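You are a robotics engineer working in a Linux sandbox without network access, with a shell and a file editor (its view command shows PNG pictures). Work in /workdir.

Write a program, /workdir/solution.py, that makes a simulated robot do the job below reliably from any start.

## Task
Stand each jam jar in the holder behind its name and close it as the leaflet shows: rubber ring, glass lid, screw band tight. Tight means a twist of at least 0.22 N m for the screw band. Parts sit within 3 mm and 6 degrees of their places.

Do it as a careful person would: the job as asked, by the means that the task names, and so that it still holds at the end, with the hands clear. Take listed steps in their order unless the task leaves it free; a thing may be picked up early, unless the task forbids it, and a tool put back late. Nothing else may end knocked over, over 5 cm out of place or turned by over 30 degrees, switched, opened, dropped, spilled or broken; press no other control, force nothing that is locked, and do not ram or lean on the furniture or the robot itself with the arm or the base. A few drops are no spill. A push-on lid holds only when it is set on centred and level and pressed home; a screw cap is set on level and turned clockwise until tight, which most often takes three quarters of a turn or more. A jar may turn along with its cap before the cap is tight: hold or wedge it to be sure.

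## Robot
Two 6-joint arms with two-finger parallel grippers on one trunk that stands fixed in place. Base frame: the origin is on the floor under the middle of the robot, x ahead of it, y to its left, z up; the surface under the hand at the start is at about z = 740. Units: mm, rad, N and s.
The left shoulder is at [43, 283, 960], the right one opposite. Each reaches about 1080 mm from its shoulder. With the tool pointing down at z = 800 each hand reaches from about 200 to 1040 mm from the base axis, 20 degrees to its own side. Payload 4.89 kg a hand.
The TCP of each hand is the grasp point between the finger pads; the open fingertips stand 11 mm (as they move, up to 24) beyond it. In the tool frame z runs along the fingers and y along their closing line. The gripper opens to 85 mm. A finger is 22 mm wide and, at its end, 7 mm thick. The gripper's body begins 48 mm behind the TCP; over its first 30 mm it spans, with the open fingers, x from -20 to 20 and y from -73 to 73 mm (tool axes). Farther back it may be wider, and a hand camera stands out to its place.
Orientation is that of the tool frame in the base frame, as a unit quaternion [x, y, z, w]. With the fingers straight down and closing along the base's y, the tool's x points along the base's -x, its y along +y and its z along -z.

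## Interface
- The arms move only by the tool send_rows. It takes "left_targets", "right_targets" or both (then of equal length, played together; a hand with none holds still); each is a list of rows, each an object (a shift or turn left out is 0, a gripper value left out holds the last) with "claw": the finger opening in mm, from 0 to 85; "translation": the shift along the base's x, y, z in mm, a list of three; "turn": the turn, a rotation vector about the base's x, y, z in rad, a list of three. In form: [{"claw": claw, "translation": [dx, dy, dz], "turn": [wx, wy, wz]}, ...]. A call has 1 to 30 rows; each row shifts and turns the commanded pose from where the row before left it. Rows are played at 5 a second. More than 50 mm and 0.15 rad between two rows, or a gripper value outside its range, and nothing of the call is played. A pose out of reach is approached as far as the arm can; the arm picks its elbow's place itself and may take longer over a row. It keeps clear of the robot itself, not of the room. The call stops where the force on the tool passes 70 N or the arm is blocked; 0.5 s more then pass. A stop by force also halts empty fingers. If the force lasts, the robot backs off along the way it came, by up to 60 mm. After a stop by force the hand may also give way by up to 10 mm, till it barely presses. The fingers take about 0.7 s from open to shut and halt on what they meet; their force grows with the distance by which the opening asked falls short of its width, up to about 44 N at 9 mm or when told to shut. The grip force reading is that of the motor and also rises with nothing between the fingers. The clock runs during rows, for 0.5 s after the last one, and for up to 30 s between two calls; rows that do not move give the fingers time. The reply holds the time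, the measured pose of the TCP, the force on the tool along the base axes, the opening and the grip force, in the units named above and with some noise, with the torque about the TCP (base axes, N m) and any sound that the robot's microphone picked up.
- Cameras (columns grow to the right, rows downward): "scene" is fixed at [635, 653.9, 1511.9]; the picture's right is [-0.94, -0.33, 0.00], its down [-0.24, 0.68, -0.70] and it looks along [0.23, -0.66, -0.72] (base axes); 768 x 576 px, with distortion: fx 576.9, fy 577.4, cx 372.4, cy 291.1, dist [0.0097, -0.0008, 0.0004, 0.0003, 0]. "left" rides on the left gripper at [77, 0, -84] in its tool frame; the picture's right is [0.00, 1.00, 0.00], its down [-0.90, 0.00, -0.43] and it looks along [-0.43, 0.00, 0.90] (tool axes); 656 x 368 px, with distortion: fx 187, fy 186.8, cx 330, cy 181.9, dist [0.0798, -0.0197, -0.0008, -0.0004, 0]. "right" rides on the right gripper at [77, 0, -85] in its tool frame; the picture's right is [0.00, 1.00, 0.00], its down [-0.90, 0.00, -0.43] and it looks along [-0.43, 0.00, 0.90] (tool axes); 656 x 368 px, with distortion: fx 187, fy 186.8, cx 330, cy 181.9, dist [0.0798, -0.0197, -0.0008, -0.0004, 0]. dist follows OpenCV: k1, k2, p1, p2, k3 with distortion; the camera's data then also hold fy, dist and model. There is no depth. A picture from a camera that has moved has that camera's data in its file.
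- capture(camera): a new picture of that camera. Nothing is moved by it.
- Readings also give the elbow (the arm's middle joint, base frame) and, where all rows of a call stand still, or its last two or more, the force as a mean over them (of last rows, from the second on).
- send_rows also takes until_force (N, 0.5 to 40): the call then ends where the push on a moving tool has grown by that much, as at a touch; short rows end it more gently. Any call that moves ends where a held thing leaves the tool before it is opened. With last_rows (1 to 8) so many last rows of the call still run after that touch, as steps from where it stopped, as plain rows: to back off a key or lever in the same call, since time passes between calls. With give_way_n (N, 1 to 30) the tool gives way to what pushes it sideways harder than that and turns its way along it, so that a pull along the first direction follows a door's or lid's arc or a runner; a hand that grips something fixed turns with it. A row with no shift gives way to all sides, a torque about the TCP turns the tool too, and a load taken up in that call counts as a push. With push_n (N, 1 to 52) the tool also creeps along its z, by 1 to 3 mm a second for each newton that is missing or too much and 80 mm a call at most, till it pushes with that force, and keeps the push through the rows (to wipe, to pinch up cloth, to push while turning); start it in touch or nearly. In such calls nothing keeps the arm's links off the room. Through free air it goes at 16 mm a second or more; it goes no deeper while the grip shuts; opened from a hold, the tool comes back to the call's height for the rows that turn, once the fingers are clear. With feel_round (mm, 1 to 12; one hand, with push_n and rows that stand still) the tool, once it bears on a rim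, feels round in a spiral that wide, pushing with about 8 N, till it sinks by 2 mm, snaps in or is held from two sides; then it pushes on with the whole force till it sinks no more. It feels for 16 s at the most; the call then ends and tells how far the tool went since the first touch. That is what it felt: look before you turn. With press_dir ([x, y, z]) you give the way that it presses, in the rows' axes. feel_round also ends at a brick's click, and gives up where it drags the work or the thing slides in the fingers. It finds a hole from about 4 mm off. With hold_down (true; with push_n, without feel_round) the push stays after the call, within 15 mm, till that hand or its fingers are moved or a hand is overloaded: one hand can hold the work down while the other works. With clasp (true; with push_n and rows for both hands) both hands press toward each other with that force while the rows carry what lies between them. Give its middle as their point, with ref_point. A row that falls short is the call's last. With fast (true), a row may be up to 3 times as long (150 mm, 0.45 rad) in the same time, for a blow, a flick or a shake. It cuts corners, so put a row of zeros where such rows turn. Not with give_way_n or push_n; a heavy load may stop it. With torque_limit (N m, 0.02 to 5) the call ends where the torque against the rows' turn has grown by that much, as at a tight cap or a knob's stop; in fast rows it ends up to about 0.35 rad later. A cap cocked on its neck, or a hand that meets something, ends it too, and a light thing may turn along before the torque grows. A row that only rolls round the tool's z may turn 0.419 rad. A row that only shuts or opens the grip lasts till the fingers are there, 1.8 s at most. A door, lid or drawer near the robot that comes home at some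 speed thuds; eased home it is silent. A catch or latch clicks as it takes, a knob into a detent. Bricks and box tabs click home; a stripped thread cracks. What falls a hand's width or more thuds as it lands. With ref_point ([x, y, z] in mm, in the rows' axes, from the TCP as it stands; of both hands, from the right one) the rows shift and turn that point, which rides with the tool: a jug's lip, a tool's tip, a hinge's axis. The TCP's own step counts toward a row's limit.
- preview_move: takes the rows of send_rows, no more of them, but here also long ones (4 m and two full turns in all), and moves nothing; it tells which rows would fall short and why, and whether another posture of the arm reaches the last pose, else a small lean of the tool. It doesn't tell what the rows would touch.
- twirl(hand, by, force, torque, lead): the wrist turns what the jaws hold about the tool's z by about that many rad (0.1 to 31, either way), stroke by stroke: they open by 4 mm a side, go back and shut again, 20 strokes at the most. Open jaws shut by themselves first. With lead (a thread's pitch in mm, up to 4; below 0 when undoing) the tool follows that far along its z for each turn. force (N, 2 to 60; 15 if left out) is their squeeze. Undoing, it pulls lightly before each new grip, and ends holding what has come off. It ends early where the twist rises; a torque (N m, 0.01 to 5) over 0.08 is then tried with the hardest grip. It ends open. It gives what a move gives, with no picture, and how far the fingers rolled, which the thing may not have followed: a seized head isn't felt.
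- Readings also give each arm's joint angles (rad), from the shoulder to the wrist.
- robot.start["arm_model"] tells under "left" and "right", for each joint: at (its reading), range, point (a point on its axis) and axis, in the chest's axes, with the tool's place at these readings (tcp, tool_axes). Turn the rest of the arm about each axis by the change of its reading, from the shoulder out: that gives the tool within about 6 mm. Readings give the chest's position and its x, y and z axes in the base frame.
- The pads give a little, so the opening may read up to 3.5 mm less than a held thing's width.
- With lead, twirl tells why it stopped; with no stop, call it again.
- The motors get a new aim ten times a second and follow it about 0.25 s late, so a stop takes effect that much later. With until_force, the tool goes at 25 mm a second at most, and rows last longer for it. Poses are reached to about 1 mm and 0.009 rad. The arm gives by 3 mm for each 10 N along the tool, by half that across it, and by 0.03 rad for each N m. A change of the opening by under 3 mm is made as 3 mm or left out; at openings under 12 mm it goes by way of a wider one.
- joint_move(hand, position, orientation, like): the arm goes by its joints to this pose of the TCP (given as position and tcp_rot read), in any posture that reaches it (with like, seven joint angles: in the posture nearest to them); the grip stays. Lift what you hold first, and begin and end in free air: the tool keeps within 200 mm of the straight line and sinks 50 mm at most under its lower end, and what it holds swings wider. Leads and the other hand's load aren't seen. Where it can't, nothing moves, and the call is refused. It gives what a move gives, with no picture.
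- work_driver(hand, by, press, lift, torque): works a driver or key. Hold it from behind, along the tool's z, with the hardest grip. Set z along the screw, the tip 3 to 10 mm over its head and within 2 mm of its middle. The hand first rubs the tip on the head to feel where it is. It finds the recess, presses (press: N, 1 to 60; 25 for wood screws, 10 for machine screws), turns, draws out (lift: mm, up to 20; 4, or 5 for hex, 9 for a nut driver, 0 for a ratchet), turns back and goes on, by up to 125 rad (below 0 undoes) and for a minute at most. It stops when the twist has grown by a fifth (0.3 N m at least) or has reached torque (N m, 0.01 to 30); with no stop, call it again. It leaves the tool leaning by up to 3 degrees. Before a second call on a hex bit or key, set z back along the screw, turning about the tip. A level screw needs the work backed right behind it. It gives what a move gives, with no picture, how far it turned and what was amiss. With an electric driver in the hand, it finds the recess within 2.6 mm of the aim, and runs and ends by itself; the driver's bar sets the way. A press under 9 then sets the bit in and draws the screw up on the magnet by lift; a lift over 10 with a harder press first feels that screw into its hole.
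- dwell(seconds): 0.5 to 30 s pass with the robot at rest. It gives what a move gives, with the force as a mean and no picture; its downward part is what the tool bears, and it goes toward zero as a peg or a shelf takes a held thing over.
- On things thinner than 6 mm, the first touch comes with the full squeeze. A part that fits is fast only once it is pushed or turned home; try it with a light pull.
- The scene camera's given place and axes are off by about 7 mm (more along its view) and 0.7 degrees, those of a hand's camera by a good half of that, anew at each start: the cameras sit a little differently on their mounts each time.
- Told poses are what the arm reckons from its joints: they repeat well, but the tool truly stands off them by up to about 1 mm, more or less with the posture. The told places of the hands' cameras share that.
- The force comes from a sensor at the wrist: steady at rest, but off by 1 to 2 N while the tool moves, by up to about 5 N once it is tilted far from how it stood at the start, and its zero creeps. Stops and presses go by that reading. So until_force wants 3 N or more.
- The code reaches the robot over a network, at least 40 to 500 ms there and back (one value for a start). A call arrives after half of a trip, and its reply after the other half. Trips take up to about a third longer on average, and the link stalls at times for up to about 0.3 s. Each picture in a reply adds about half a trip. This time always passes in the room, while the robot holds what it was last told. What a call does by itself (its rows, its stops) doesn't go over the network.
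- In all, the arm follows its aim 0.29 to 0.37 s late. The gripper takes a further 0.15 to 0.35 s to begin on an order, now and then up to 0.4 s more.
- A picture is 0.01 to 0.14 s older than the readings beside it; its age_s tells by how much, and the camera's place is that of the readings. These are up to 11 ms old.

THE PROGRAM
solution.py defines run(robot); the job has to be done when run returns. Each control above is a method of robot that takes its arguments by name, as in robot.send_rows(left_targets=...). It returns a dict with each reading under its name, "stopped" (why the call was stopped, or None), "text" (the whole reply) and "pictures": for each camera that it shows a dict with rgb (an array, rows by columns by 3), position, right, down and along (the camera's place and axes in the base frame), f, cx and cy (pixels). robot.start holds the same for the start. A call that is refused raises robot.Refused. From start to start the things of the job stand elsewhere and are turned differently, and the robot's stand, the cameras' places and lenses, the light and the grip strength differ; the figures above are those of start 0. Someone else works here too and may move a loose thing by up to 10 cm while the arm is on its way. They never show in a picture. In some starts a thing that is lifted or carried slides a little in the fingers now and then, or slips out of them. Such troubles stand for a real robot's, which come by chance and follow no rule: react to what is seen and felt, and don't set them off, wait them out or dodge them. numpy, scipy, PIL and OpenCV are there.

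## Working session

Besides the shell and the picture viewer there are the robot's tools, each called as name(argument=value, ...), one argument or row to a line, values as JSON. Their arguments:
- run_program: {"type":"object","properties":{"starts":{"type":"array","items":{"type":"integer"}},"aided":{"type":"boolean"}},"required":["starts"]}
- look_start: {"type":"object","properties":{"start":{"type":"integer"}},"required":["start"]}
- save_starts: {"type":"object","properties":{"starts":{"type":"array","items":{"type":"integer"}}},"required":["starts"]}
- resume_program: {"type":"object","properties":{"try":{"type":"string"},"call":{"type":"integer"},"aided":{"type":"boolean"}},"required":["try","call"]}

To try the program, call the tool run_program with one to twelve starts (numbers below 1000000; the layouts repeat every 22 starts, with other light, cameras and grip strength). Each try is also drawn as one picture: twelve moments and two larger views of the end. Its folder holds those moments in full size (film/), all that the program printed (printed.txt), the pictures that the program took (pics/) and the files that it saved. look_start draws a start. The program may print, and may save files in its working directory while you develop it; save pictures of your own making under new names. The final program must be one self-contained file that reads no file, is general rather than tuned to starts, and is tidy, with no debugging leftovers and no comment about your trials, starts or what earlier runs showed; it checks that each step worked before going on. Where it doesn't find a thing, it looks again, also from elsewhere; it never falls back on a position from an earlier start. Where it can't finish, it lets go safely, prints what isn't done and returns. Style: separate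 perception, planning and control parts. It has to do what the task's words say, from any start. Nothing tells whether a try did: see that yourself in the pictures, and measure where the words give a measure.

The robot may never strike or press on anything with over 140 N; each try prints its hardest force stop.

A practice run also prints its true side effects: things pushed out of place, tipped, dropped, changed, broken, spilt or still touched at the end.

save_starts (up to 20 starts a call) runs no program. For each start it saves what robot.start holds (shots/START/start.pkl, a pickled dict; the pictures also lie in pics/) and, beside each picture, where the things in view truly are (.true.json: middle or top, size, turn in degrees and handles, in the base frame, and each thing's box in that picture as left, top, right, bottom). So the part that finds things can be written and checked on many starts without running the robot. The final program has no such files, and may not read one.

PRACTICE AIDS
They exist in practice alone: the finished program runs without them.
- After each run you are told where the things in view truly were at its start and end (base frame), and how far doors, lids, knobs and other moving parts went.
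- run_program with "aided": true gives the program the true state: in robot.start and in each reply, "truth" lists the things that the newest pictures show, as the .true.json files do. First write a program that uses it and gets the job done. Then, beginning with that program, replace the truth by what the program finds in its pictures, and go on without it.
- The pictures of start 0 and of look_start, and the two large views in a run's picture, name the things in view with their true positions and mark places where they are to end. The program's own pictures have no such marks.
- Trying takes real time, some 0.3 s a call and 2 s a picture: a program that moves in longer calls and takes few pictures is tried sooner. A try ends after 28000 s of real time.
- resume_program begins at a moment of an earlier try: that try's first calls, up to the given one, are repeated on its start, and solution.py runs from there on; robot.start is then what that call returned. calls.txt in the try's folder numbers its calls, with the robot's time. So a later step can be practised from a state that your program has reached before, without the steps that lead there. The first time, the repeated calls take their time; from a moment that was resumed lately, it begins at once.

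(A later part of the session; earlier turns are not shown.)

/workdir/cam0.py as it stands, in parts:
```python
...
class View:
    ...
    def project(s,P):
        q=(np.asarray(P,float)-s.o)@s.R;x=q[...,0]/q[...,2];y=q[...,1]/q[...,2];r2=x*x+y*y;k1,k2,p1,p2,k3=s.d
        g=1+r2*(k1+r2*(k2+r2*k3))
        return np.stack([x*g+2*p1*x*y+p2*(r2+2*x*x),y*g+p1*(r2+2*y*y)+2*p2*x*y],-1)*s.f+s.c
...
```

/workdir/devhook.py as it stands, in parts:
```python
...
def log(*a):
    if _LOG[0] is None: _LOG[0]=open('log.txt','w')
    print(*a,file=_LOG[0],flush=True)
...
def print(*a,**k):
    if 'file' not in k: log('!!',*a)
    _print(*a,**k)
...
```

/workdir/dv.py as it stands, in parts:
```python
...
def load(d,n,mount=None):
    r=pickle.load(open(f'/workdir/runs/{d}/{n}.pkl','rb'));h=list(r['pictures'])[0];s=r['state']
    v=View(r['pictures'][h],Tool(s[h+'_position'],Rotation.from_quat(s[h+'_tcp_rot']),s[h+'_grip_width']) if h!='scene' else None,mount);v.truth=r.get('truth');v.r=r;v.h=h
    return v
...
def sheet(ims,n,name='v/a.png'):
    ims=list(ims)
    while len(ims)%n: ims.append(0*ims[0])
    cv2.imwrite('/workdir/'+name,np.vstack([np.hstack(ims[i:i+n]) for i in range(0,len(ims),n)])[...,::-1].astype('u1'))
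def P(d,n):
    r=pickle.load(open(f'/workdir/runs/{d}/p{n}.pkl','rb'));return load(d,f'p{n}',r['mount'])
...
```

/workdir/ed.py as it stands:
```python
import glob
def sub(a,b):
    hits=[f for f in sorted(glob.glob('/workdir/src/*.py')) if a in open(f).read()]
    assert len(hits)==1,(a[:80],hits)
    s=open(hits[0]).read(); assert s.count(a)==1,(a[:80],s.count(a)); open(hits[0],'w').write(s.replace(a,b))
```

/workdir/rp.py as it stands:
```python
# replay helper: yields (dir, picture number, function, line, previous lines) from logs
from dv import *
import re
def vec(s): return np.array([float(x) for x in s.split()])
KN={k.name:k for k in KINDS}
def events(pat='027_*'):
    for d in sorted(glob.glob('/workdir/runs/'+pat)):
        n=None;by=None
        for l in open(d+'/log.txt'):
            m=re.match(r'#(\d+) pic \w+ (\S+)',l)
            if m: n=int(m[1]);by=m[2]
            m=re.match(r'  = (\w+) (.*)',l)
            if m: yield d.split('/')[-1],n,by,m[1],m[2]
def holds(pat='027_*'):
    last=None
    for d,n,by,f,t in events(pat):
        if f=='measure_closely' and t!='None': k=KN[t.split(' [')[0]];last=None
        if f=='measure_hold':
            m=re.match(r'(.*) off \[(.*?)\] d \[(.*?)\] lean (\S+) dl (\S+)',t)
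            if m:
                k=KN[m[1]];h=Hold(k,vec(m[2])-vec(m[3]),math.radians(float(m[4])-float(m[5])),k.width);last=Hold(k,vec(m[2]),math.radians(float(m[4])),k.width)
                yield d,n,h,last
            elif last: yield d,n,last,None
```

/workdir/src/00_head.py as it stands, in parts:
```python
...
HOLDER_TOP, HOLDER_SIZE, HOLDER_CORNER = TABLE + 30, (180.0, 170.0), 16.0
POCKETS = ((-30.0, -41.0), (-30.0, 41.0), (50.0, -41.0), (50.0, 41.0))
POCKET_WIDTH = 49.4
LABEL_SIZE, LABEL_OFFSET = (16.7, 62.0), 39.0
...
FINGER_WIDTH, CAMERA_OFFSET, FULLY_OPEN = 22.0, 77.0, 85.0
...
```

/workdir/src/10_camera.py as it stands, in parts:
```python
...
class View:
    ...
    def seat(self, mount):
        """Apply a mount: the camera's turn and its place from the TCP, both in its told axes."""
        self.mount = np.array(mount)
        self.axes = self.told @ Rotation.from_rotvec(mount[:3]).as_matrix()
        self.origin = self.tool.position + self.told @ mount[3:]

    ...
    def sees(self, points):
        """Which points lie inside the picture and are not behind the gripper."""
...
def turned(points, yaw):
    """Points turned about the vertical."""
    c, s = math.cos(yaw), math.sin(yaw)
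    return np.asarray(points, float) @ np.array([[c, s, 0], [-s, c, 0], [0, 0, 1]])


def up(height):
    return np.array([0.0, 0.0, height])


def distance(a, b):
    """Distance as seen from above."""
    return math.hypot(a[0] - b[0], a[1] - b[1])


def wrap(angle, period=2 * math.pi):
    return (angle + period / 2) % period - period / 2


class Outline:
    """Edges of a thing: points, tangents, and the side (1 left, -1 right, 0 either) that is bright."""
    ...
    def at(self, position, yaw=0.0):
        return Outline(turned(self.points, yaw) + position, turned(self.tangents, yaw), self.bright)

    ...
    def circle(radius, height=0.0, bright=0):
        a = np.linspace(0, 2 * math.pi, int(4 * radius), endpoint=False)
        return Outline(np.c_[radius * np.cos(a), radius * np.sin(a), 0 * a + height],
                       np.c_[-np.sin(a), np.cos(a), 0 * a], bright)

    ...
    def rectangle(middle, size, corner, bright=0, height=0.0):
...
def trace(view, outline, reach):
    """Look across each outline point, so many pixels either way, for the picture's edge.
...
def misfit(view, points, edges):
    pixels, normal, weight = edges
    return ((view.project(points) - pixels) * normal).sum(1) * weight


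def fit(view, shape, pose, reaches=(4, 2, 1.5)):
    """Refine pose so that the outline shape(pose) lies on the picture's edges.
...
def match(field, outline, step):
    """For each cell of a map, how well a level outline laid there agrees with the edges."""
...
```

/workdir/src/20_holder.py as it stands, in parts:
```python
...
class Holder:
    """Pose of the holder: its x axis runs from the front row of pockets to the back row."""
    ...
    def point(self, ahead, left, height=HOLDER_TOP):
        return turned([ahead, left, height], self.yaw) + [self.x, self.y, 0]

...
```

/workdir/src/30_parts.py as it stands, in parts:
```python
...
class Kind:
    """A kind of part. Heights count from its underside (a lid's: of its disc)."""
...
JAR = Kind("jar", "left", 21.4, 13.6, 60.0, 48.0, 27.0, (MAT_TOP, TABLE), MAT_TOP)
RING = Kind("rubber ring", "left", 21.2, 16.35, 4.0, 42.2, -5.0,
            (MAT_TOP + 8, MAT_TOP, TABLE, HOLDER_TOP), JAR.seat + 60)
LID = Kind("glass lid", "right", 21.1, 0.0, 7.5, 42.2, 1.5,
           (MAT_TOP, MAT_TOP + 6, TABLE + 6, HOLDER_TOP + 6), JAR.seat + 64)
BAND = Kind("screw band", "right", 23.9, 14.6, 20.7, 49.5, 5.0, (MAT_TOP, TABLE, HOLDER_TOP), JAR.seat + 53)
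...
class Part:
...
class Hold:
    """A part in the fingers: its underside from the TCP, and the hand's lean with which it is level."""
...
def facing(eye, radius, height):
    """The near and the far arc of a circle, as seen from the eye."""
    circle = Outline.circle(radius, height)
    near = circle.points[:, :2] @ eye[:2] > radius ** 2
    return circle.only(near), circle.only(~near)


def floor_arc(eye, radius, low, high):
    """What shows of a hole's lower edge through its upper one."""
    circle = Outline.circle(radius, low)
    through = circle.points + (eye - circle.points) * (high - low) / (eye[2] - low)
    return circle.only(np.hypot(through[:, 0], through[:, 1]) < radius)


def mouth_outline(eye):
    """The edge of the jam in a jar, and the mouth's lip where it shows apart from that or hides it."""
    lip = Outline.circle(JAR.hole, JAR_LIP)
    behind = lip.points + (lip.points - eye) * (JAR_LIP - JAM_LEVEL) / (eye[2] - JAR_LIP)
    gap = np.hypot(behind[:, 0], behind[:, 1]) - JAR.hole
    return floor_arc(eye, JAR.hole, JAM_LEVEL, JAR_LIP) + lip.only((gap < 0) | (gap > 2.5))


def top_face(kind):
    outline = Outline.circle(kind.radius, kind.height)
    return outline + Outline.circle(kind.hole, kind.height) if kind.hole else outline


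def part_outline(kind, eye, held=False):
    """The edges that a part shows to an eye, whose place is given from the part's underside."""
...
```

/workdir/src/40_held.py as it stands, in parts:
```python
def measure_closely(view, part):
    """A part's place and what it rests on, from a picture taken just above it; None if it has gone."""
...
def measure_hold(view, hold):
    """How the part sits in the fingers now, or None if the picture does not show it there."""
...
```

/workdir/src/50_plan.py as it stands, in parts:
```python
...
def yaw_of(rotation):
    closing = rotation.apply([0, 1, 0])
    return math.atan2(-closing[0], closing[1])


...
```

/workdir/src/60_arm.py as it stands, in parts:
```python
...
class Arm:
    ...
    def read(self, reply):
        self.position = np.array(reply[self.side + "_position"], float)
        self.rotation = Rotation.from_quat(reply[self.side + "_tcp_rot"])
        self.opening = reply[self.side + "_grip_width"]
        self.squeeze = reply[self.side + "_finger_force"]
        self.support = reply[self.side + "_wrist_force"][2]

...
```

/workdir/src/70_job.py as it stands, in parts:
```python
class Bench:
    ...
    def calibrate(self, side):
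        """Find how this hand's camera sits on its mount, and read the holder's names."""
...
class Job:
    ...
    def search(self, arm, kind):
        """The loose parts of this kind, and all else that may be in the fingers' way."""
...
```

```bash
cd /workdir && cp -r src src_027 && python3 - <<'E'
from ed import sub
sub('''    slope = profile[:, 6:] - profile[:, :-6]
    size = np.linalg.norm(slope, axis=2)
    size[(slope.sum(2) * outline.bright[:, None]) < 0] = 0
    steps = steps[3:-3]
    peak = (size[:, 1:-1] >= size[:, :-2]) & (size[:, 1:-1] > size[:, 2:])
    best = 1 + np.argmax(peak * size[:, 1:-1] * np.exp(-(steps[1:-1] / (1.2 * reach)) ** 2), axis=1)
    index = np.arange(len(uv))
    before, top, after = (size[index, best + k] for k in (-1, 0, 1))
    shift = steps[best] + 0.125 * (before - after) / np.minimum(before - 2 * top + after, -1e-6)
    contrast = top / (profile.mean((1, 2)) + 30)
    found = peak[index, best - 1] & (contrast > 0.06) & view.sees(outline.points)
''','''    index, steps = np.arange(len(uv)), steps[4:-4]

    def crests(values):
        """The steepness along each profile where it peaks, and the exact place of the peak."""
        slope = values[:, 6:] - values[:, :-6]
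        size = np.linalg.norm(slope, axis=2) * (slope.sum(2) * outline.bright[:, None] >= 0)
        before, top, after = size[:, :-2], size[:, 1:-1], size[:, 2:]
        place = steps + 0.125 * (before - after) / np.minimum(before - 2 * top + after, -1e-6)
        return top * ((top >= before) & (top > after)), place

    height, place = crests(profile)
    best = np.argmax(height * np.exp(-(steps / (1.2 * reach)) ** 2), axis=1)
    shift, contrast = place[index, best], height[index, best] / (profile.mean((1, 2)) + 30)
    height, place = crests(255 * (profile / 255) ** GAMMA)    # in linear light, blur does not shift an edge
    height *= np.abs(place - shift[:, None]) < 1
    shift = np.where(height.any(1), place[index, height.argmax(1)], shift)
    found = (contrast > 0.06) & view.sees(outline.points)
''')
sub('''    steps = np.arange(-reach - 1, reach + 1.01, 0.25)
''','''    steps = np.arange(-reach - 1, reach + 1.01, 0.25)
''')
sub('''FINGER_WIDTH, CAMERA_OFFSET, FULLY_OPEN = 22.0, 77.0, 85.0
''','''FINGER_WIDTH, CAMERA_OFFSET, FULLY_OPEN = 22.0, 77.0, 85.0
GAMMA = 2.2             # of the cameras' pictures
''')
E
cat > t26.py <<'E'
# recalibrate all runs -> mounts2.pkl ; free the holder's dimensions
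from rp import *
M={}
for d in sorted(glob.glob('runs/'+sys.argv[1])):
    L=open(d+'/log.txt').read().split('\n');d=d[5:];cur=[];h=None
    for l in L:
        m=re.search(r'= find_holder H\((.*?)\)',l)
        if m: a=[float(x) for x in m[1].split(',')];h=Holder(a[0],a[1],math.radians(a[2]));cur=[]
        m=re.match(r'#(\d+) pic (\w+) look<calibrate',l)
        if m: cur.append(int(m[1]));side=m[2]
        if '= calibrate' in l and (d,side) not in M:
            vs=[P(d,n) for n in cur];mt,H,sh=calibrate(vs,h);M[d,side]=mt
            # signed mean misfit by feature (px): outer, labels, pockets
            e={}
            for v in vs:
                for nm,o in [('out',Outline.rectangle((0,0),HOLDER_SIZE,HOLDER_CORNER))]+[('lab',Outline.rectangle((a-LABEL_OFFSET,b),LABEL_SIZE,2,-1)) for a,b in POCKETS]+[('poc',Outline.rectangle((a,b),(POCKET_WIDTH,)*2,2,-1)) for a,b in POCKETS]:
                    o=o.at(H.point(0,0),H.yaw);t=trace(v,o,1.5);w=t[2]>0.5
                    sc=np.abs(((v.project(o.points+np.cross(o.tangents,[0,0,1]))-v.project(o.points))*t[1]).sum(1))
                    e.setdefault(nm,[]).extend((misfit(v,o.points,t)[w]/t[2][w]/sc[w]))
            print(d,side,np.degrees(mt[:3]),mt[3:],f'H {H.x:.1f} {H.y:.1f} {math.degrees(H.yaw):.1f} sh {sh:.2f}',{k:round(float(np.median(x)),2) for k,x in e.items()})
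pickle.dump(M,open('mounts2.pkl','wb'))
E
python3 t26.py '02[57]_*'
```

```text
025_start0 right [-0.26  0.36  0.07] [  -0.66  -33.49 -115.19] H 698.5 -2.6 3.8 sh 0.91 {'out': -0.21, 'lab': 0.18, 'poc': 0.34}
025_start0 left [-0.49  0.3   0.17] [   2.39  -32.95 -112.66] H 698.3 -2.2 3.7 sh 0.84 {'out': -0.22, 'lab': 0.21, 'poc': 0.36}
025_start13 right [0.19 0.02 0.42] [   0.38  -36.77 -118.22] H 697.6 2.2 16.1 sh 0.92 {'out': -0.18, 'lab': 0.17, 'poc': 0.34}
025_start13 left [ 0.11 -0.05 -0.33] [   2.05  -30.38 -112.55] H 697.9 1.6 16.0 sh 0.83 {'out': -0.21, 'lab': 0.2, 'poc': 0.41}
025_start2 right [-0.19  0.08  0.02] [  -1.29  -34.24 -110.43] H 698.7 28.0 6.5 sh 0.88 {'out': -0.19, 'lab': 0.17, 'poc': 0.33}
025_start2 left [ 0.2   0.08 -0.23] [   3.98  -33.05 -112.31] H 699.5 27.9 6.3 sh 0.87 {'out': -0.19, 'lab': 0.19, 'poc': 0.38}
027_start10 right [ 0.45 -0.79  0.04] [   0.51  -30.85 -119.8 ] H 698.6 -0.7 -0.6 sh 0.92 {'out': -0.2, 'lab': 0.18, 'poc': 0.32}
027_start10 left [0.18 0.15 0.17] [   0.88  -34.47 -116.31] H 698.5 -1.2 -0.8 sh 0.86 {'out': -0.21, 'lab': 0.21, 'poc': 0.4}
027_start11 right [-0.45 -0.28  0.69] [  -2.24  -33.59 -111.23] H 698.9 0.3 2.4 sh 0.90 {'out': -0.12, 'lab': 0.15, 'poc': 0.27}
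027_start11 left [-0.36  0.01  0.11] [  -0.38  -38.08 -108.96] H 699.1 0.4 2.4 sh 0.93 {'out': -0.2, 'lab': 0.13, 'poc': 0.28}
027_start12 right [-0.18 -0.1   0.24] [   2.07  -30.56 -119.49] H 700.2 0.1 11.4 sh 0.90 {'out': -0.21, 'lab': 0.16, 'poc': 0.29}
027_start12 left [-0.24  0.14  0.43] [   3.97  -37.78 -110.3 ] H 699.9 -0.0 11.6 sh 0.85 {'out': -0.19, 'lab': 0.19, 'poc': 0.35}
027_start14 right [-0.43 -0.05  0.68] [   3.43  -27.87 -107.39] H 699.1 -4.6 -2.3 sh 0.90 {'out': -0.22, 'lab': 0.14, 'poc': 0.33}
027_start14 left [-0.58  0.25 -0.24] [   0.66  -36.07 -117.74] H 698.2 -3.1 -2.2 sh 0.92 {'out': -0.21, 'lab': 0.16, 'poc': 0.31}
027_start15 right [0.27 0.04 0.07] [   1.11  -28.11 -113.98] H 698.2 -1.3 -1.8 sh 0.94 {'out': -0.24, 'lab': 0.15, 'poc': 0.3}
027_start15 left [-0.24  0.29 -0.14] [  -3.51  -33.96 -112.41] H 698.9 -1.3 -1.8 sh 0.91 {'out': -0.2, 'lab': 0.15, 'poc': 0.28}
027_start18 right [0.15 0.01 0.4 ] [   4.46  -36.67 -112.86] H 700.8 -5.2 4.3 sh 0.92 {'out': -0.2, 'lab': 0.16, 'poc': 0.33}
027_start20 right [0.22 0.02 0.02] [  -1.69  -34.54 -116.12] H 697.6 61.4 -2.1 sh 0.89 {'out': -0.15, 'lab': 0.19, 'poc': 0.36}
027_start20 left [ 0.02  0.11 -0.06] [   6.03  -31.74 -107.52] H 697.6 61.2 -2.0 sh 0.89 {'out': -0.24, 'lab': 0.18, 'poc': 0.35}
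027_start3 right [-0.03  0.68 -0.31] [   1.72  -31.25 -105.56] H 700.8 -19.3 5.2 sh 0.91 {'out': -0.18, 'lab': 0.16, 'poc': 0.3}
027_start3 left [-0.3  -0.18  0.11] [   4.24  -35.5  -107.64] H 700.1 -19.9 5.0 sh 0.90 {'out': -0.23, 'lab': 0.18, 'poc': 0.34}
027_start4 right [ 0.24 -0.32 -0.01] [  -2.25  -36.3  -110.42] H 698.3 4.7 10.7 sh 0.90 {'out': -0.11, 'lab': 0.17, 'poc': 0.28}
027_start4 left [0.06 0.25 0.22] [   3.17  -35.43 -102.19] H 698.5 4.6 10.6 sh 0.90 {'out': -0.22, 'lab': 0.17, 'poc': 0.34}
027_start6 right [-0.6   0.79  0.08] [   4.07  -32.67 -113.22] H 699.2 -8.1 -9.7 sh 0.93 {'out': -0.18, 'lab': 0.18, 'poc': 0.32}
027_start7 right [-0.21  0.13 -0.02] [   3.65  -34.41 -101.02] H 699.0 -5.0 -5.7 sh 0.94 {'out': -0.18, 'lab': 0.15, 'poc': 0.28}
027_start7 left [-0.22 -0.15 -0.13] [   1.86  -32.86 -103.87] H 699.3 -5.3 -5.9 sh 0.90 {'out': -0.22, 'lab': 0.16, 'poc': 0.29}
027_start9 right [0.07 0.09 0.01] [   1.82  -38.87 -112.06] H 699.1 -4.2 -6.8 sh 0.91 {'out': -0.19, 'lab': 0.15, 'poc': 0.32}
```

```bash
cd /workdir && python3 - <<'E'
from ed import sub
sub('POCKET_WIDTH = 49.4','POCKET_WIDTH = 50.0')
sub('LABEL_SIZE, LABEL_OFFSET = (16.7, 62.0), 39.0','LABEL_SIZE, LABEL_OFFSET = (17.0, 62.3), 39.0')
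sub('TABLE + 30, (180.0, 170.0), 16.0','TABLE + 30, (179.6, 169.6), 16.0')
E
python3 t26.py '02[57]_*' | awk '{print $1,$2,$(NF-6),$(NF-5),$(NF-4),$(NF-3),$(NF-2),$(NF-1),$NF}' | head -6
cat >> rp.py <<'E'
import os
M2=pickle.load(open('/workdir/mounts2.pkl','rb')) if os.path.exists('/workdir/mounts2.pkl') else {}
def Q(d,n):
    v=P(d,n)
    if (d,v.h) in M2: v.seat(M2[d,v.h])
    return v
KEY={'jar':'jam jar','rubber ring':'ring','glass lid':'lid','screw band':'band'};MID={'jar':31,'rubber ring':2,'glass lid':1,'screw band':10}
def true(v,kind,pos):
    T=[t for t in v.truth if KEY[kind.name] in t['name'] and 'board' not in t['name']]
    if not T: return None,None
    t=min(T,key=lambda t:np.linalg.norm(np.array(t['centre'])-up(MID[kind.name])-pos));return np.array(t['centre'])-up(MID[kind.name]),t
def radial(v,o,c):
    """median radial offset (mm) of the picture's edge from outline o about centre c"""
    t=trace(v,o,2);out=(o.points-c)*[1,1,0];out/=np.linalg.norm(out,axis=1,keepdims=True)
    sc=((v.project(o.points+out)-v.project(o.points))*t[1]).sum(1);w=(t[2]>0.4)&(np.abs(sc)>.3)
    return -np.median(misfit(v,o.points,t)[w]/t[2][w]/sc[w]) if w.sum()>8 else np.nan
E
cat > t27.py <<'E'
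from rp import *
from collections import defaultdict
R=defaultdict(list)
for d,n,by,f,t in events('02[57]_*'):
    if f=='measure_closely' and t!='None':
        k=KN[t.split(' [')[0]];p=vec(t.split('[')[1].split(']')[0])
        if sum(1 for x in R[k.name,'share'] if x[1]==d)>=4: continue
        v=Q(d,n);tp,T=true(v,k,p)
        if T['tilt']>1: continue
        r=measure_closely(v,Part(k,np.r_[tp[:2]+[1.5,-1],p[2]]))
        if r is None: print('miss',d,n,k.name);continue
        R[k.name,'share'].append((r.share,d));R[k.name,'err'].append((distance(r.position,tp),d));R[k.name,'dz'].append((r.position[2]-tp[2],d))
        R[k.name,'R'].append((radial(v,Outline.circle(k.radius,k.height).at(r.position),r.position),d))
        if k.hole and k is not JAR: R[k.name,'hole'].append((radial(v,Outline.circle(k.hole,k.height).at(r.position),r.position),d))
        if k is JAR:
            e=v.origin-r.position
            R[k.name,'mouth'].append((radial(v,mouth_outline(e).at(r.position),r.position),d));R[k.name,'neck'].append((radial(v,facing(e,20.6,48)[0].at(r.position),r.position),d))
            R[k.name,'yaw'].append((math.degrees(wrap(r.yaw-math.radians(T['yaw']),math.pi/2)),d))
for k,x in sorted(R.items()): print(k,len(x),np.nanpercentile([a for a,_ in x],[0,10,50,90,100]))
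E
python3 t27.py
```

```text
025_start0 right 0.98 {'out': -0.04, 'lab': 0.03, 'poc': 0.03}
025_start0 left 0.96 {'out': -0.04, 'lab': 0.06, 'poc': 0.06}
025_start13 right 0.98 {'out': -0.01, 'lab': 0.02, 'poc': 0.02}
025_start13 left 0.99 {'out': -0.06, 'lab': 0.04, 'poc': 0.1}
025_start2 right 0.99 {'out': -0.02, 'lab': 0.03, 'poc': 0.02}
025_start2 left 0.99 {'out': -0.02, 'lab': 0.04, 'poc': 0.07}
miss 025_start0 583 screw band
miss 025_start2 422 screw band
miss 027_start4 649 screw band
miss 027_start7 595 screw band
('glass lid', 'R') 39 [-0.31 -0.28 -0.22 -0.02  0.05]
('glass lid', 'dz') 39 [0. 0. 0. 0. 6.]
('glass lid', 'err') 39 [0.14 0.25 0.75 1.12 3.97]
('glass lid', 'share') 39 [0.75 0.81 0.93 0.99 1.  ]
('jar', 'R') 48 [-0.39 -0.3  -0.23 -0.18 -0.13]
('jar', 'dz') 48 [0. 0. 0. 0. 0.]
('jar', 'err') 48 [0.07 0.28 0.62 1.09 1.7 ]
('jar', 'mouth') 48 [-0.2  -0.14 -0.06  0.01  0.05]
('jar', 'neck') 48 [-0.32 -0.13  0.03  0.17  0.31]
('jar', 'share') 48 [0.77 0.83 0.9  0.94 0.95]
('jar', 'yaw') 48 [-5. -3.  1.  3.  7.]
('rubber ring', 'R') 48 [-0.18 -0.14 -0.08 -0.01  0.07]
('rubber ring', 'dz') 48 [0. 0. 0. 0. 0.]
('rubber ring', 'err') 48 [0.07 0.22 0.62 1.04 1.59]
('rubber ring', 'hole') 48 [0.2  0.22 0.28 0.34 0.39]
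('rubber ring', 'share') 48 [0.91 0.94 0.96 0.99 1.  ]
('screw band', 'R') 33 [-0.48 -0.44 -0.36 -0.29 -0.15]
('screw band', 'dz') 33 [0. 0. 0. 0. 0.]
('screw band', 'err') 33 [0.07 0.26 0.6  1.22 2.07]
('screw band', 'hole') 33 [0.26 0.31 0.35 0.44 0.55]
('screw band', 'share') 33 [0.69 0.8  0.93 0.98 1.  ]
```

```bash
cd /workdir && python3 - <<'E'
from ed import sub
sub('Kind("jar", "left", 21.4, 13.6,','Kind("jar", "left", 21.15, 13.55,')
sub('"left", 21.2, 16.35,','"left", 21.1, 16.6,')
sub('"right", 21.1, 0.0,','"right", 20.9, 0.0,')
sub('"right", 23.9, 14.6,','"right", 23.55, 14.95,')
E
sed -i "s/        R\[k.name,'share'\]/        if distance(r.position,tp)>1.6 or r.share<.75: print('odd',d,n,k.name,r.position,tp,r.share)\n&/" t27.py; python3 t27.py; grep -h "measure_closely screw" runs/025_start0/log.txt runs/027_start4/log.txt | cut -c1-150
```

```text
miss 025_start0 583 screw band
odd 025_start13 478 screw band [ 938.72 -163.2   752.  ] [ 939. -165.  752.] 0.927536231884058
miss 025_start2 422 screw band
odd 027_start14 78 jar [893.24 419.59 752.  ] [893. 418. 752.] 0.8473684210526315
odd 027_start14 136 jar [917.7  144.54 752.  ] [917. 143. 752.] 0.8900523560209425
miss 027_start4 649 screw band
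miss 027_start7 595 screw band
('glass lid', 'R') 39 [-0.18 -0.13 -0.05  0.07  0.21]
('glass lid', 'dz') 39 [0. 0. 0. 0. 0.]
('glass lid', 'err') 39 [0.12 0.21 0.75 1.07 1.38]
('glass lid', 'share') 39 [0.92 0.94 0.99 1.   1.  ]
('jar', 'R') 48 [-0.13 -0.08 -0.01  0.04  0.12]
('jar', 'dz') 48 [0. 0. 0. 0. 0.]
('jar', 'err') 48 [0.03 0.25 0.58 1.03 1.69]
('jar', 'mouth') 48 [-0.16 -0.06 -0.    0.08  0.14]
('jar', 'neck') 48 [-0.41 -0.17 -0.02  0.1   0.28]
('jar', 'share') 48 [0.78 0.85 0.91 0.95 0.96]
('jar', 'yaw') 48 [-5. -3.  1.  3.  7.]
('rubber ring', 'R') 48 [-0.08 -0.05  0.02  0.08  0.16]
('rubber ring', 'dz') 48 [0. 0. 0. 0. 0.]
('rubber ring', 'err') 48 [0.04 0.2  0.61 1.02 1.59]
('rubber ring', 'hole') 48 [-0.04 -0.02  0.03  0.09  0.15]
('rubber ring', 'share') 48 [0.91 0.94 0.97 0.99 1.  ]
('screw band', 'R') 33 [-0.13 -0.1  -0.01  0.03  0.08]
('screw band', 'dz') 33 [0. 0. 0. 0. 0.]
('screw band', 'err') 33 [0.09 0.21 0.55 1.05 1.82]
('screw band', 'hole') 33 [-0.06 -0.04  0.02  0.09  0.11]
('screw band', 'share') 33 [0.93 1.   1.   1.   1.  ]
  = measure_closely screw band [ 923.52 -312.39  752.  ] sh 1.00 yaw 0 | true-est [-0.52  0.39  0.  ] tilt 0 yaw 177.0 screw
  = measure_closely screw band [ 927.35 -232.48  752.  ] sh 1.00 yaw 0 | true-est [-0.35  0.48  0.  ] tilt 0 yaw 177.0 screw
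  = measure_closely screw band [ 931.05 -152.37  752.  ] sh 1.00 yaw 0 | true-est [-1.05  0.37  0.  ] tilt 0 yaw 177.0 screw
  = measure_closely screw band [ 920.05 -392.28  752.  ] sh 1.00 yaw 0 | true-est [-170.05  352.28   53.  ] tilt 0 yaw 100.0 screw
  = measure_closely screw band [ 922.36 -243.85  752.  ] sh 1.00 yaw 0 | true-est [-0.36 -0.15  0.  ] tilt 0 yaw -173.0 screw
  = measure_closely screw band [ 931.28 -323.22  752.  ] sh 1.00 yaw 0 | true-est [ 0.72 -0.78  0.  ] tilt 0 yaw -173.0 screw
  = measure_closely screw band [ 913.27 -164.27  752.  ] sh 1.00 yaw 0 | true-est [-0.27 -0.73  0.  ] tilt 0 yaw -173.0 screw
  = measure_closely screw band [ 940.88 -402.67  752.  ] sh 1.00 yaw 0 | true-est [-185.88  376.67   53.  ] tilt 0 yaw 114.0 screw
```

```bash
cd /workdir && cat > t28.py <<'E'
from rp import *
from collections import defaultdict
R=defaultdict(list);cnt=Counter()
for d,n,h,old in holds('02[57]_*'):
    k=h.kind
    if d=='027_start20' or (d=='027_start14' and k.side=='right'): continue
    cnt[d,k.name]+=1
    if cnt[d,k.name]>10: continue
    v=Q(d,n);yaw=yaw_of(v.tool.rotation);tp,T=true(v,k,v.tool.position+turned(h.offset,yaw))
    if tp is None: continue
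    toff=turned(tp-v.tool.position,-yaw);held=np.linalg.norm(toff-h.offset)<12
    if not held and np.linalg.norm(toff)>100 and k is BAND: continue
    r=measure_hold(v,h)
    if r is None or not held:
        if held or r: print('wrong',d,n,k.name,'held',held,r and r.offset,toff,h.offset)
        continue
    e=turned(r.offset,0)-toff;dl=math.degrees(r.lean-h.lean)
    if np.abs(e).max()>1.8 or abs(dl)>2: print('odd',d,n,k.name,e,f'dl {dl:.1f} lean {math.degrees(h.lean):.1f} tilt',T['tilt'],h.offset)
    for i in range(3): R[k.name,'xyz'[i]].append(e[i])
    pos=v.tool.position+turned(r.offset,yaw);eye=v.origin-pos
    o=part_outline(k,eye,True).at(pos);R[k.name,'share'].append(fit(v,o.at,np.zeros(3),(1.5,))[1])
    if k is not JAR:
        R[k.name,'far'].append(radial(v,facing(eye,k.radius,k.height)[1].at(pos),pos));R[k.name,'near'].append(radial(v,facing(eye,k.width/2,0)[0].at(pos),pos))
        if k.hole: R[k.name,'hnear'].append(radial(v,facing(eye,k.hole,k.height)[0].at(pos),pos));R[k.name,'hfloor'].append(radial(v,floor_arc(eye,k.hole,0 if k is RING else k.height-8,k.height).at(pos),pos))
for k,x in sorted(R.items()): print(k,len(x),np.nanpercentile(x,[0,10,50,90,100]))
E
python3 t28.py
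```

```text
wrong 025_start0 381 glass lid held True None [ -1.    -0.04 -24.1 ] [ -0.42   0.1  -23.3 ]
odd 025_start0 400 glass lid [ 8.09 -0.2  -2.24] dl 6.7 lean 0.0 tilt 0 [  0.56   0.   -23.7 ]
wrong 025_start0 403 glass lid held True None [ -0.43   1.03 -23.4 ] [ -0.28  -0.08 -22.65]
odd 025_start0 425 glass lid [ 7.81 -0.63 -2.07] dl 6.3 lean 0.0 tilt 1 [ -0.22   0.   -24.  ]
odd 025_start0 447 glass lid [ 7.48  0.22 -2.07] dl 6.7 lean 0.0 tilt 0 [  0.18   0.   -24.  ]
wrong 025_start13 333 glass lid held True None [ -0.85  -0.06 -23.2 ] [ -1.46   0.19 -22.07]
wrong 025_start2 336 glass lid held True None [ -0.76  -0.52 -23.3 ] [ -1.02   0.08 -22.42]
wrong 025_start2 360 glass lid held True None [  0.2   -0.93 -23.6 ] [ -0.95   0.11 -22.69]
odd 025_start2 409 glass lid [-0.81  0.9  -2.04] dl -4.2 lean 0.0 tilt 1 [ -0.85   0.05 -22.46]
wrong 025_start2 428 screw band held False [ -0.24  -0.06 -25.38] [  0.62  79.21 -51.  ] [  0.18   0.   -26.5 ]
wrong 027_start10 289 glass lid held True None [  0.41  -0.8  -24.  ] [ -0.71   0.18 -22.91]
wrong 027_start10 321 glass lid held True None [  0.1  -0.3 -24. ] [ -0.29   0.27 -22.99]
wrong 027_start10 349 glass lid held True None [  0.2  -0.5 -23.4] [ -0.64   0.07 -22.92]
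wrong 027_start12 369 glass lid held True None [ -0.2   -0.47 -23.5 ] [ -0.21   0.12 -23.83]
wrong 027_start12 420 glass lid held True None [ -0.06   0.22 -23.2 ] [  0.07   0.12 -23.56]
wrong 027_start15 595 glass lid held True None [ -1.1   -0.13 -23.6 ] [ -0.99   0.3  -23.55]
wrong 027_start15 623 glass lid held True None [ -0.    0.1 -24.2] [ -0.57   0.09 -23.88]
odd 027_start15 648 glass lid [ 5.09 -0.29 -3.44] dl 0.0 lean 7.5 tilt 8 [  6.11   0.35 -25.03]
odd 027_start15 658 glass lid [ 9.36 -0.29 -2.74] dl 5.2 lean 7.5 tilt 2 [  8.73  -0.01 -27.09]
odd 027_start15 676 glass lid [ 6.11  0.58 -2.  ] dl 6.9 lean 0.0 tilt 0 [  0.04   0.   -23.7 ]
wrong 027_start3 470 glass lid held True None [ -0.26  -0.68 -23.8 ] [ -0.7   -0.01 -23.32]
wrong 027_start3 501 glass lid held True None [ -0.43  -0.26 -23.1 ] [ -0.94   0.1  -22.61]
wrong 027_start3 536 glass lid held True None [ -0.28  -0.98 -23.3 ] [ -0.93   0.29 -22.35]
wrong 027_start3 565 glass lid held True None [ -0.33  -0.37 -23.3 ] [ -0.42   0.05 -22.88]
wrong 027_start7 354 glass lid held True None [  0.58  -0.75 -23.6 ] [ -0.88   0.44 -22.62]
odd 027_start7 381 glass lid [ 6.26  1.34 -2.02] dl 6.4 lean 0.0 tilt 0 [ -0.65   0.   -23.6 ]
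('glass lid', 'far') 58 [-0.61 -0.06 -0.01  0.01  0.96]
('glass lid', 'near') 58 [-0.96 -0.    0.03  0.08  1.06]
('glass lid', 'share') 58 [0.   0.35 0.86 0.93 0.97]
('glass lid', 'x') 58 [-1.31 -0.82 -0.19  5.39  9.36]
('glass lid', 'y') 58 [-0.63 -0.23  0.53  1.06  1.46]
('glass lid', 'z') 58 [-3.44 -2.02  0.07  0.68  0.86]
('jar', 'share') 110 [0.79 0.9  0.97 0.98 0.99]
('jar', 'x') 110 [-1.23 -0.65 -0.13  0.35  1.15]
('jar', 'y') 110 [-1.16 -0.46  0.14  0.76  1.37]
('jar', 'z') 110 [-0.88 -0.15  0.19  0.68  0.81]
('rubber ring', 'far') 98 [-0.05  0.    0.05  0.1   0.13]
('rubber ring', 'hfloor') 98 [-0.16 -0.11 -0.06  0.01  0.42]
('rubber ring', 'hnear') 98 [-0.47 -0.15 -0.08 -0.01  0.06]
('rubber ring', 'near') 98 [-0.04  0.01  0.08  0.12  0.21]
('rubber ring', 'share') 98 [0.74 0.96 0.98 0.99 1.  ]
('rubber ring', 'x') 98 [-1.01 -0.58  0.08  0.7   1.75]
('rubber ring', 'y') 98 [-1.2  -0.58  0.06  0.64  1.58]
('rubber ring', 'z') 98 [-0.77 -0.47  0.09  0.6   0.98]
('screw band', 'far') 54 [-0.1  -0.07 -0.05 -0.01 -0.  ]
('screw band', 'hfloor') 54 [-0.92 -0.67 -0.25  0.11  0.35]
('screw band', 'hnear') 54 [-0.49 -0.39 -0.25 -0.15 -0.08]
('screw band', 'near') 54 [0.04 0.1  0.15 0.22 0.36]
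('screw band', 'share') 54 [0.73 0.75 0.8  0.84 0.9 ]
('screw band', 'x') 54 [-1.37 -0.93 -0.55 -0.01  0.42]
('screw band', 'y') 54 [-1.03 -0.3   0.33  0.94  1.31]
('screw band', 'z') 54 [-0.33 -0.19  0.4   0.9   1.06]
```

```bash
cd /workdir && cat > t29.py <<'E'
from rp import *
ims=[]
for a in sys.argv[1:]:
    d,n=a.split(':');v=Q(d,n)
    hold=Hold(LID,np.array([-0.2,0,-23.6]),0,42.2)
    yaw,tcp=yaw_of(v.tool.rotation),v.tool.position;pos=tcp+turned(hold.offset,yaw)
    o=part_outline(LID,v.origin-pos,True).at(pos)
    p,sh=fit(v,o.at,np.zeros(3),(2,1.5));print(a,p,sh)
    o=o.at(p);e=trace(v,o,1.5);m=misfit(v,o.points,e)/np.maximum(e[2],1e-6)
    k=5;im=cv2.resize(v.rgb.astype('u1'),None,fx=k,fy=k,interpolation=cv2.INTER_CUBIC);uv=(v.project(o.points)+.5)*k-.5
    for q,mm,w,se in list(zip(uv,m,e[2],v.sees(o.points)))[::2]: cv2.circle(im,tuple(int(x) for x in q),1,(255,0,255) if not se else (0,255,0) if w>0 and abs(mm)<.7 else (0,0,255),-1)
    c=uv.mean(0).astype(int);ims.append(im[c[1]-170:c[1]+170,c[0]-200:c[0]+200][::-1,::-1])
sheet(ims,3)
E
python3 t29.py 025_start0:381 025_start0:400 027_start10:289 027_start15:676 027_start3:470 027_start7:381
```

```text
025_start0:381 [ 0.46 -0.08 -0.66] 0.8051948051948052
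025_start0:400 [ 0.24 -0.13  0.63] 0.8589743589743589
027_start10:289 [ 0.22  0.06 -0.37] 0.7692307692307693
027_start15:676 [-0.26  0.02  0.38] 0.8181818181818182
027_start3:470 [ 0.17  0.05 -0.88] 0.5974025974025974
027_start7:381 [-0.79  0.37  0.61] 0.84
```

View /workdir/v/a.png

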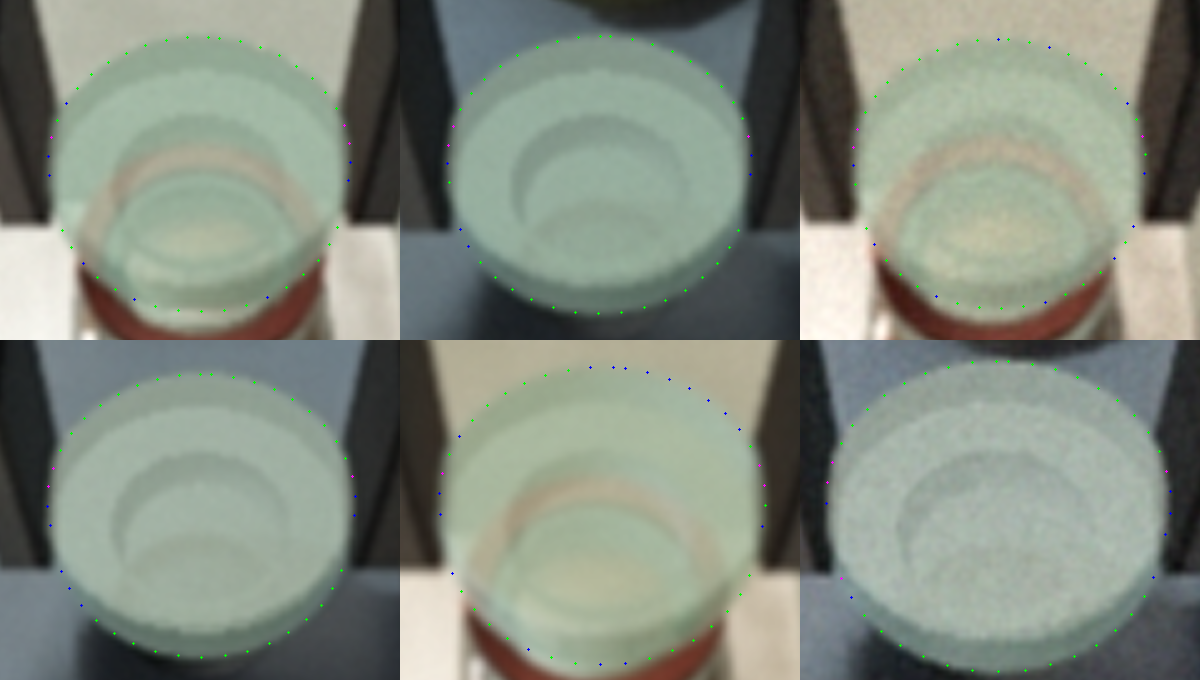

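```bash
cd /workdir && python3 - <<'E'
from ed import sub
sub('''    outline = facing(eye, kind.radius, kind.height)[1] + facing(eye, kind.width / 2, 0)[0]
    if kind.hole:
        low = 0 if kind is RING else kind.height - 8
        outline += facing(eye, kind.hole, kind.height)[0] + floor_arc(eye, kind.hole, low, kind.height)
    return outline
''','''    if kind is LID:
        return top_face(kind) + Outline.circle(kind.radius) + facing(eye, LID_PLUG, 0)[1]
    return (facing(eye, kind.radius, kind.height)[1] + facing(eye, kind.width / 2, 0)[0]
            + facing(eye, kind.hole, kind.height)[0]
            + floor_arc(eye, kind.hole, 0 if kind is RING else kind.height - 8, kind.height))
''')
sub('''BAND_TOP = 825.0
''','''LID_PLUG = 13.0         # radius of what goes into the jar's mouth
BAND_TOP = 825.0
''')
E
cat > t30.py <<'E'
from rp import *
from collections import defaultdict
R=defaultdict(list);cnt=Counter()
for d,n,h,old in holds('02[57]_*'):
    k=h.kind
    if k is not LID or d=='027_start14' or abs(h.lean)>.01: continue
    v=Q(d,n);yaw=yaw_of(v.tool.rotation)
    if v.tool.position[2]>830: continue
    tp,T=true(v,k,v.tool.position+turned(h.offset,yaw));toff=turned(tp-v.tool.position,-yaw)
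    pos=v.tool.position+turned([toff[0],0,toff[2]],yaw);eye=v.origin-pos
    o=part_outline(k,eye,False).at(pos);p,sh=fit(v,o.at,np.zeros(3),(2,1.5));pos=pos+p;R['topshare'].append(sh)
    for nm,(r,z) in dict(top=(20.9,7.5),bot=(20.9,0),plug=(13,0),plugb=(13,-6)).items():
        for i,s in enumerate(('near','far')): R[nm,s].append(radial(v,facing(eye,r,z)[i].at(pos),pos))
for k,x in R.items(): print(k,len(x),np.isnan(x).sum(),np.nanpercentile(x,[0,10,50,90,100]))
E
python3 t30.py 2>/dev/null; sed -i 's/^    k=h.kind$/    k=h.kind\n    if len(sys.argv)>1 and sys.argv[1] not in k.name: continue/' t28.py; python3 t28.py lid
```

```text
topshare 40 0 [0.81 0.85 0.88 0.92 0.95]
('top', 'near') 40 0 [-0.01  0.01  0.04  0.08  0.13]
('top', 'far') 40 0 [-0.09 -0.04 -0.02  0.    0.01]
('bot', 'near') 40 0 [-0.11 -0.01  0.25  0.32  0.42]
('bot', 'far') 40 0 [-0.1  -0.03  0.07  0.18  0.24]
('plug', 'near') 40 38 [-0.2  -0.2  -0.17 -0.15 -0.14]
('plug', 'far') 40 0 [-0.53 -0.47 -0.34 -0.23 -0.15]
('plugb', 'near') 40 6 [0.23 0.36 0.79 1.23 1.41]
('plugb', 'far') 40 9 [-1.81 -1.68 -1.15 -0.45  0.63]
wrong 025_start0 381 glass lid held True None [ -1.    -0.04 -24.1 ] [ -0.42   0.1  -23.3 ]
wrong 025_start0 428 glass lid held True None [ -0.5    0.03 -23.9 ] [ -0.7    0.09 -22.91]
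wrong 025_start13 306 glass lid held True None [  0.14  -0.25 -24.  ] [ -1.16   0.25 -22.93]
wrong 025_start13 333 glass lid held True None [ -0.85  -0.06 -23.2 ] [ -1.46   0.19 -22.07]
wrong 025_start2 360 glass lid held True None [  0.2   -0.93 -23.6 ] [ -0.95   0.11 -22.69]
wrong 025_start2 409 glass lid held True None [  0.52  -0.76 -23.6 ] [ -0.85   0.05 -22.46]
wrong 027_start10 289 glass lid held True None [  0.41  -0.8  -24.  ] [ -0.71   0.18 -22.91]
wrong 027_start10 318 glass lid held True None [  0.2  -0.3 -23.6] [  0.35   0.   -23.9 ]
wrong 027_start10 321 glass lid held True None [  0.1  -0.3 -24. ] [ -0.29   0.27 -22.99]
wrong 027_start10 349 glass lid held True None [  0.2  -0.5 -23.4] [ -0.64   0.07 -22.92]
wrong 027_start10 376 glass lid held True None [  0.81  -0.49 -25.3 ] [ -0.17   0.14 -23.06]
wrong 027_start12 369 glass lid held True None [ -0.2   -0.47 -23.5 ] [ -0.21   0.12 -23.83]
wrong 027_start12 393 glass lid held True None [  0.12   0.08 -23.6 ] [ -0.16   0.17 -24.11]
wrong 027_start15 623 glass lid held True None [ -0.    0.1 -24.2] [ -0.57   0.09 -23.88]
wrong 027_start15 648 glass lid held True None [  3.49   0.3  -23.4 ] [  6.11   0.35 -25.03]
wrong 027_start15 658 glass lid held True None [  2.58   0.58 -24.3 ] [  8.73  -0.01 -27.09]
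wrong 027_start3 467 glass lid held True None [ -0.2  -0.4 -23.8] [  0.23   0.   -24.5 ]
wrong 027_start3 470 glass lid held True None [ -0.26  -0.68 -23.8 ] [ -0.7   -0.01 -23.32]
wrong 027_start3 498 glass lid held True None [ -0.2  -0.1 -23.7] [ -0.33   0.   -23.6 ]
wrong 027_start3 501 glass lid held True None [ -0.43  -0.26 -23.1 ] [ -0.94   0.1  -22.61]
wrong 027_start3 515 glass lid held True None [  0.1   -0.01 -22.7 ] [ -0.94   0.09 -22.61]
wrong 027_start3 533 glass lid held True None [ -0.1  -0.3 -23.5] [ -0.52   0.   -23.8 ]
wrong 027_start3 536 glass lid held True None [ -0.28  -0.98 -23.3 ] [ -0.93   0.29 -22.35]
wrong 027_start3 545 glass lid held True None [ -0.69   0.15 -22.8 ] [ -0.93   0.29 -22.35]
wrong 027_start3 562 glass lid held True None [  0.3  -0.7 -23.7] [  0.32   0.   -23.9 ]
wrong 027_start3 565 glass lid held True None [ -0.33  -0.37 -23.3 ] [ -0.42   0.05 -22.88]
wrong 027_start7 384 glass lid held True None [  0.43  -0.26 -23.7 ] [ -1.18   0.4  -22.86]
wrong 027_start7 409 glass lid held True None [ -0.22  -0.83 -24.3 ] [ -0.92   0.44 -22.93]
wrong 027_start7 437 glass lid held True None [  0.79  -0.82 -23.2 ] [ -0.5    0.46 -22.97]
('glass lid', 'far') 46 [-0.13 -0.08 -0.02  0.01  0.07]
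('glass lid', 'near') 46 [-0.21 -0.18 -0.13 -0.06  0.03]
('glass lid', 'share') 46 [0.79 0.8  0.85 0.89 0.92]
('glass lid', 'x') 46 [-1.46 -1.23 -0.66  0.11  0.47]
('glass lid', 'y') 46 [-0.87 -0.23  0.56  1.1   1.49]
('glass lid', 'z') 46 [-0.46 -0.03  0.47  1.07  1.22]
```

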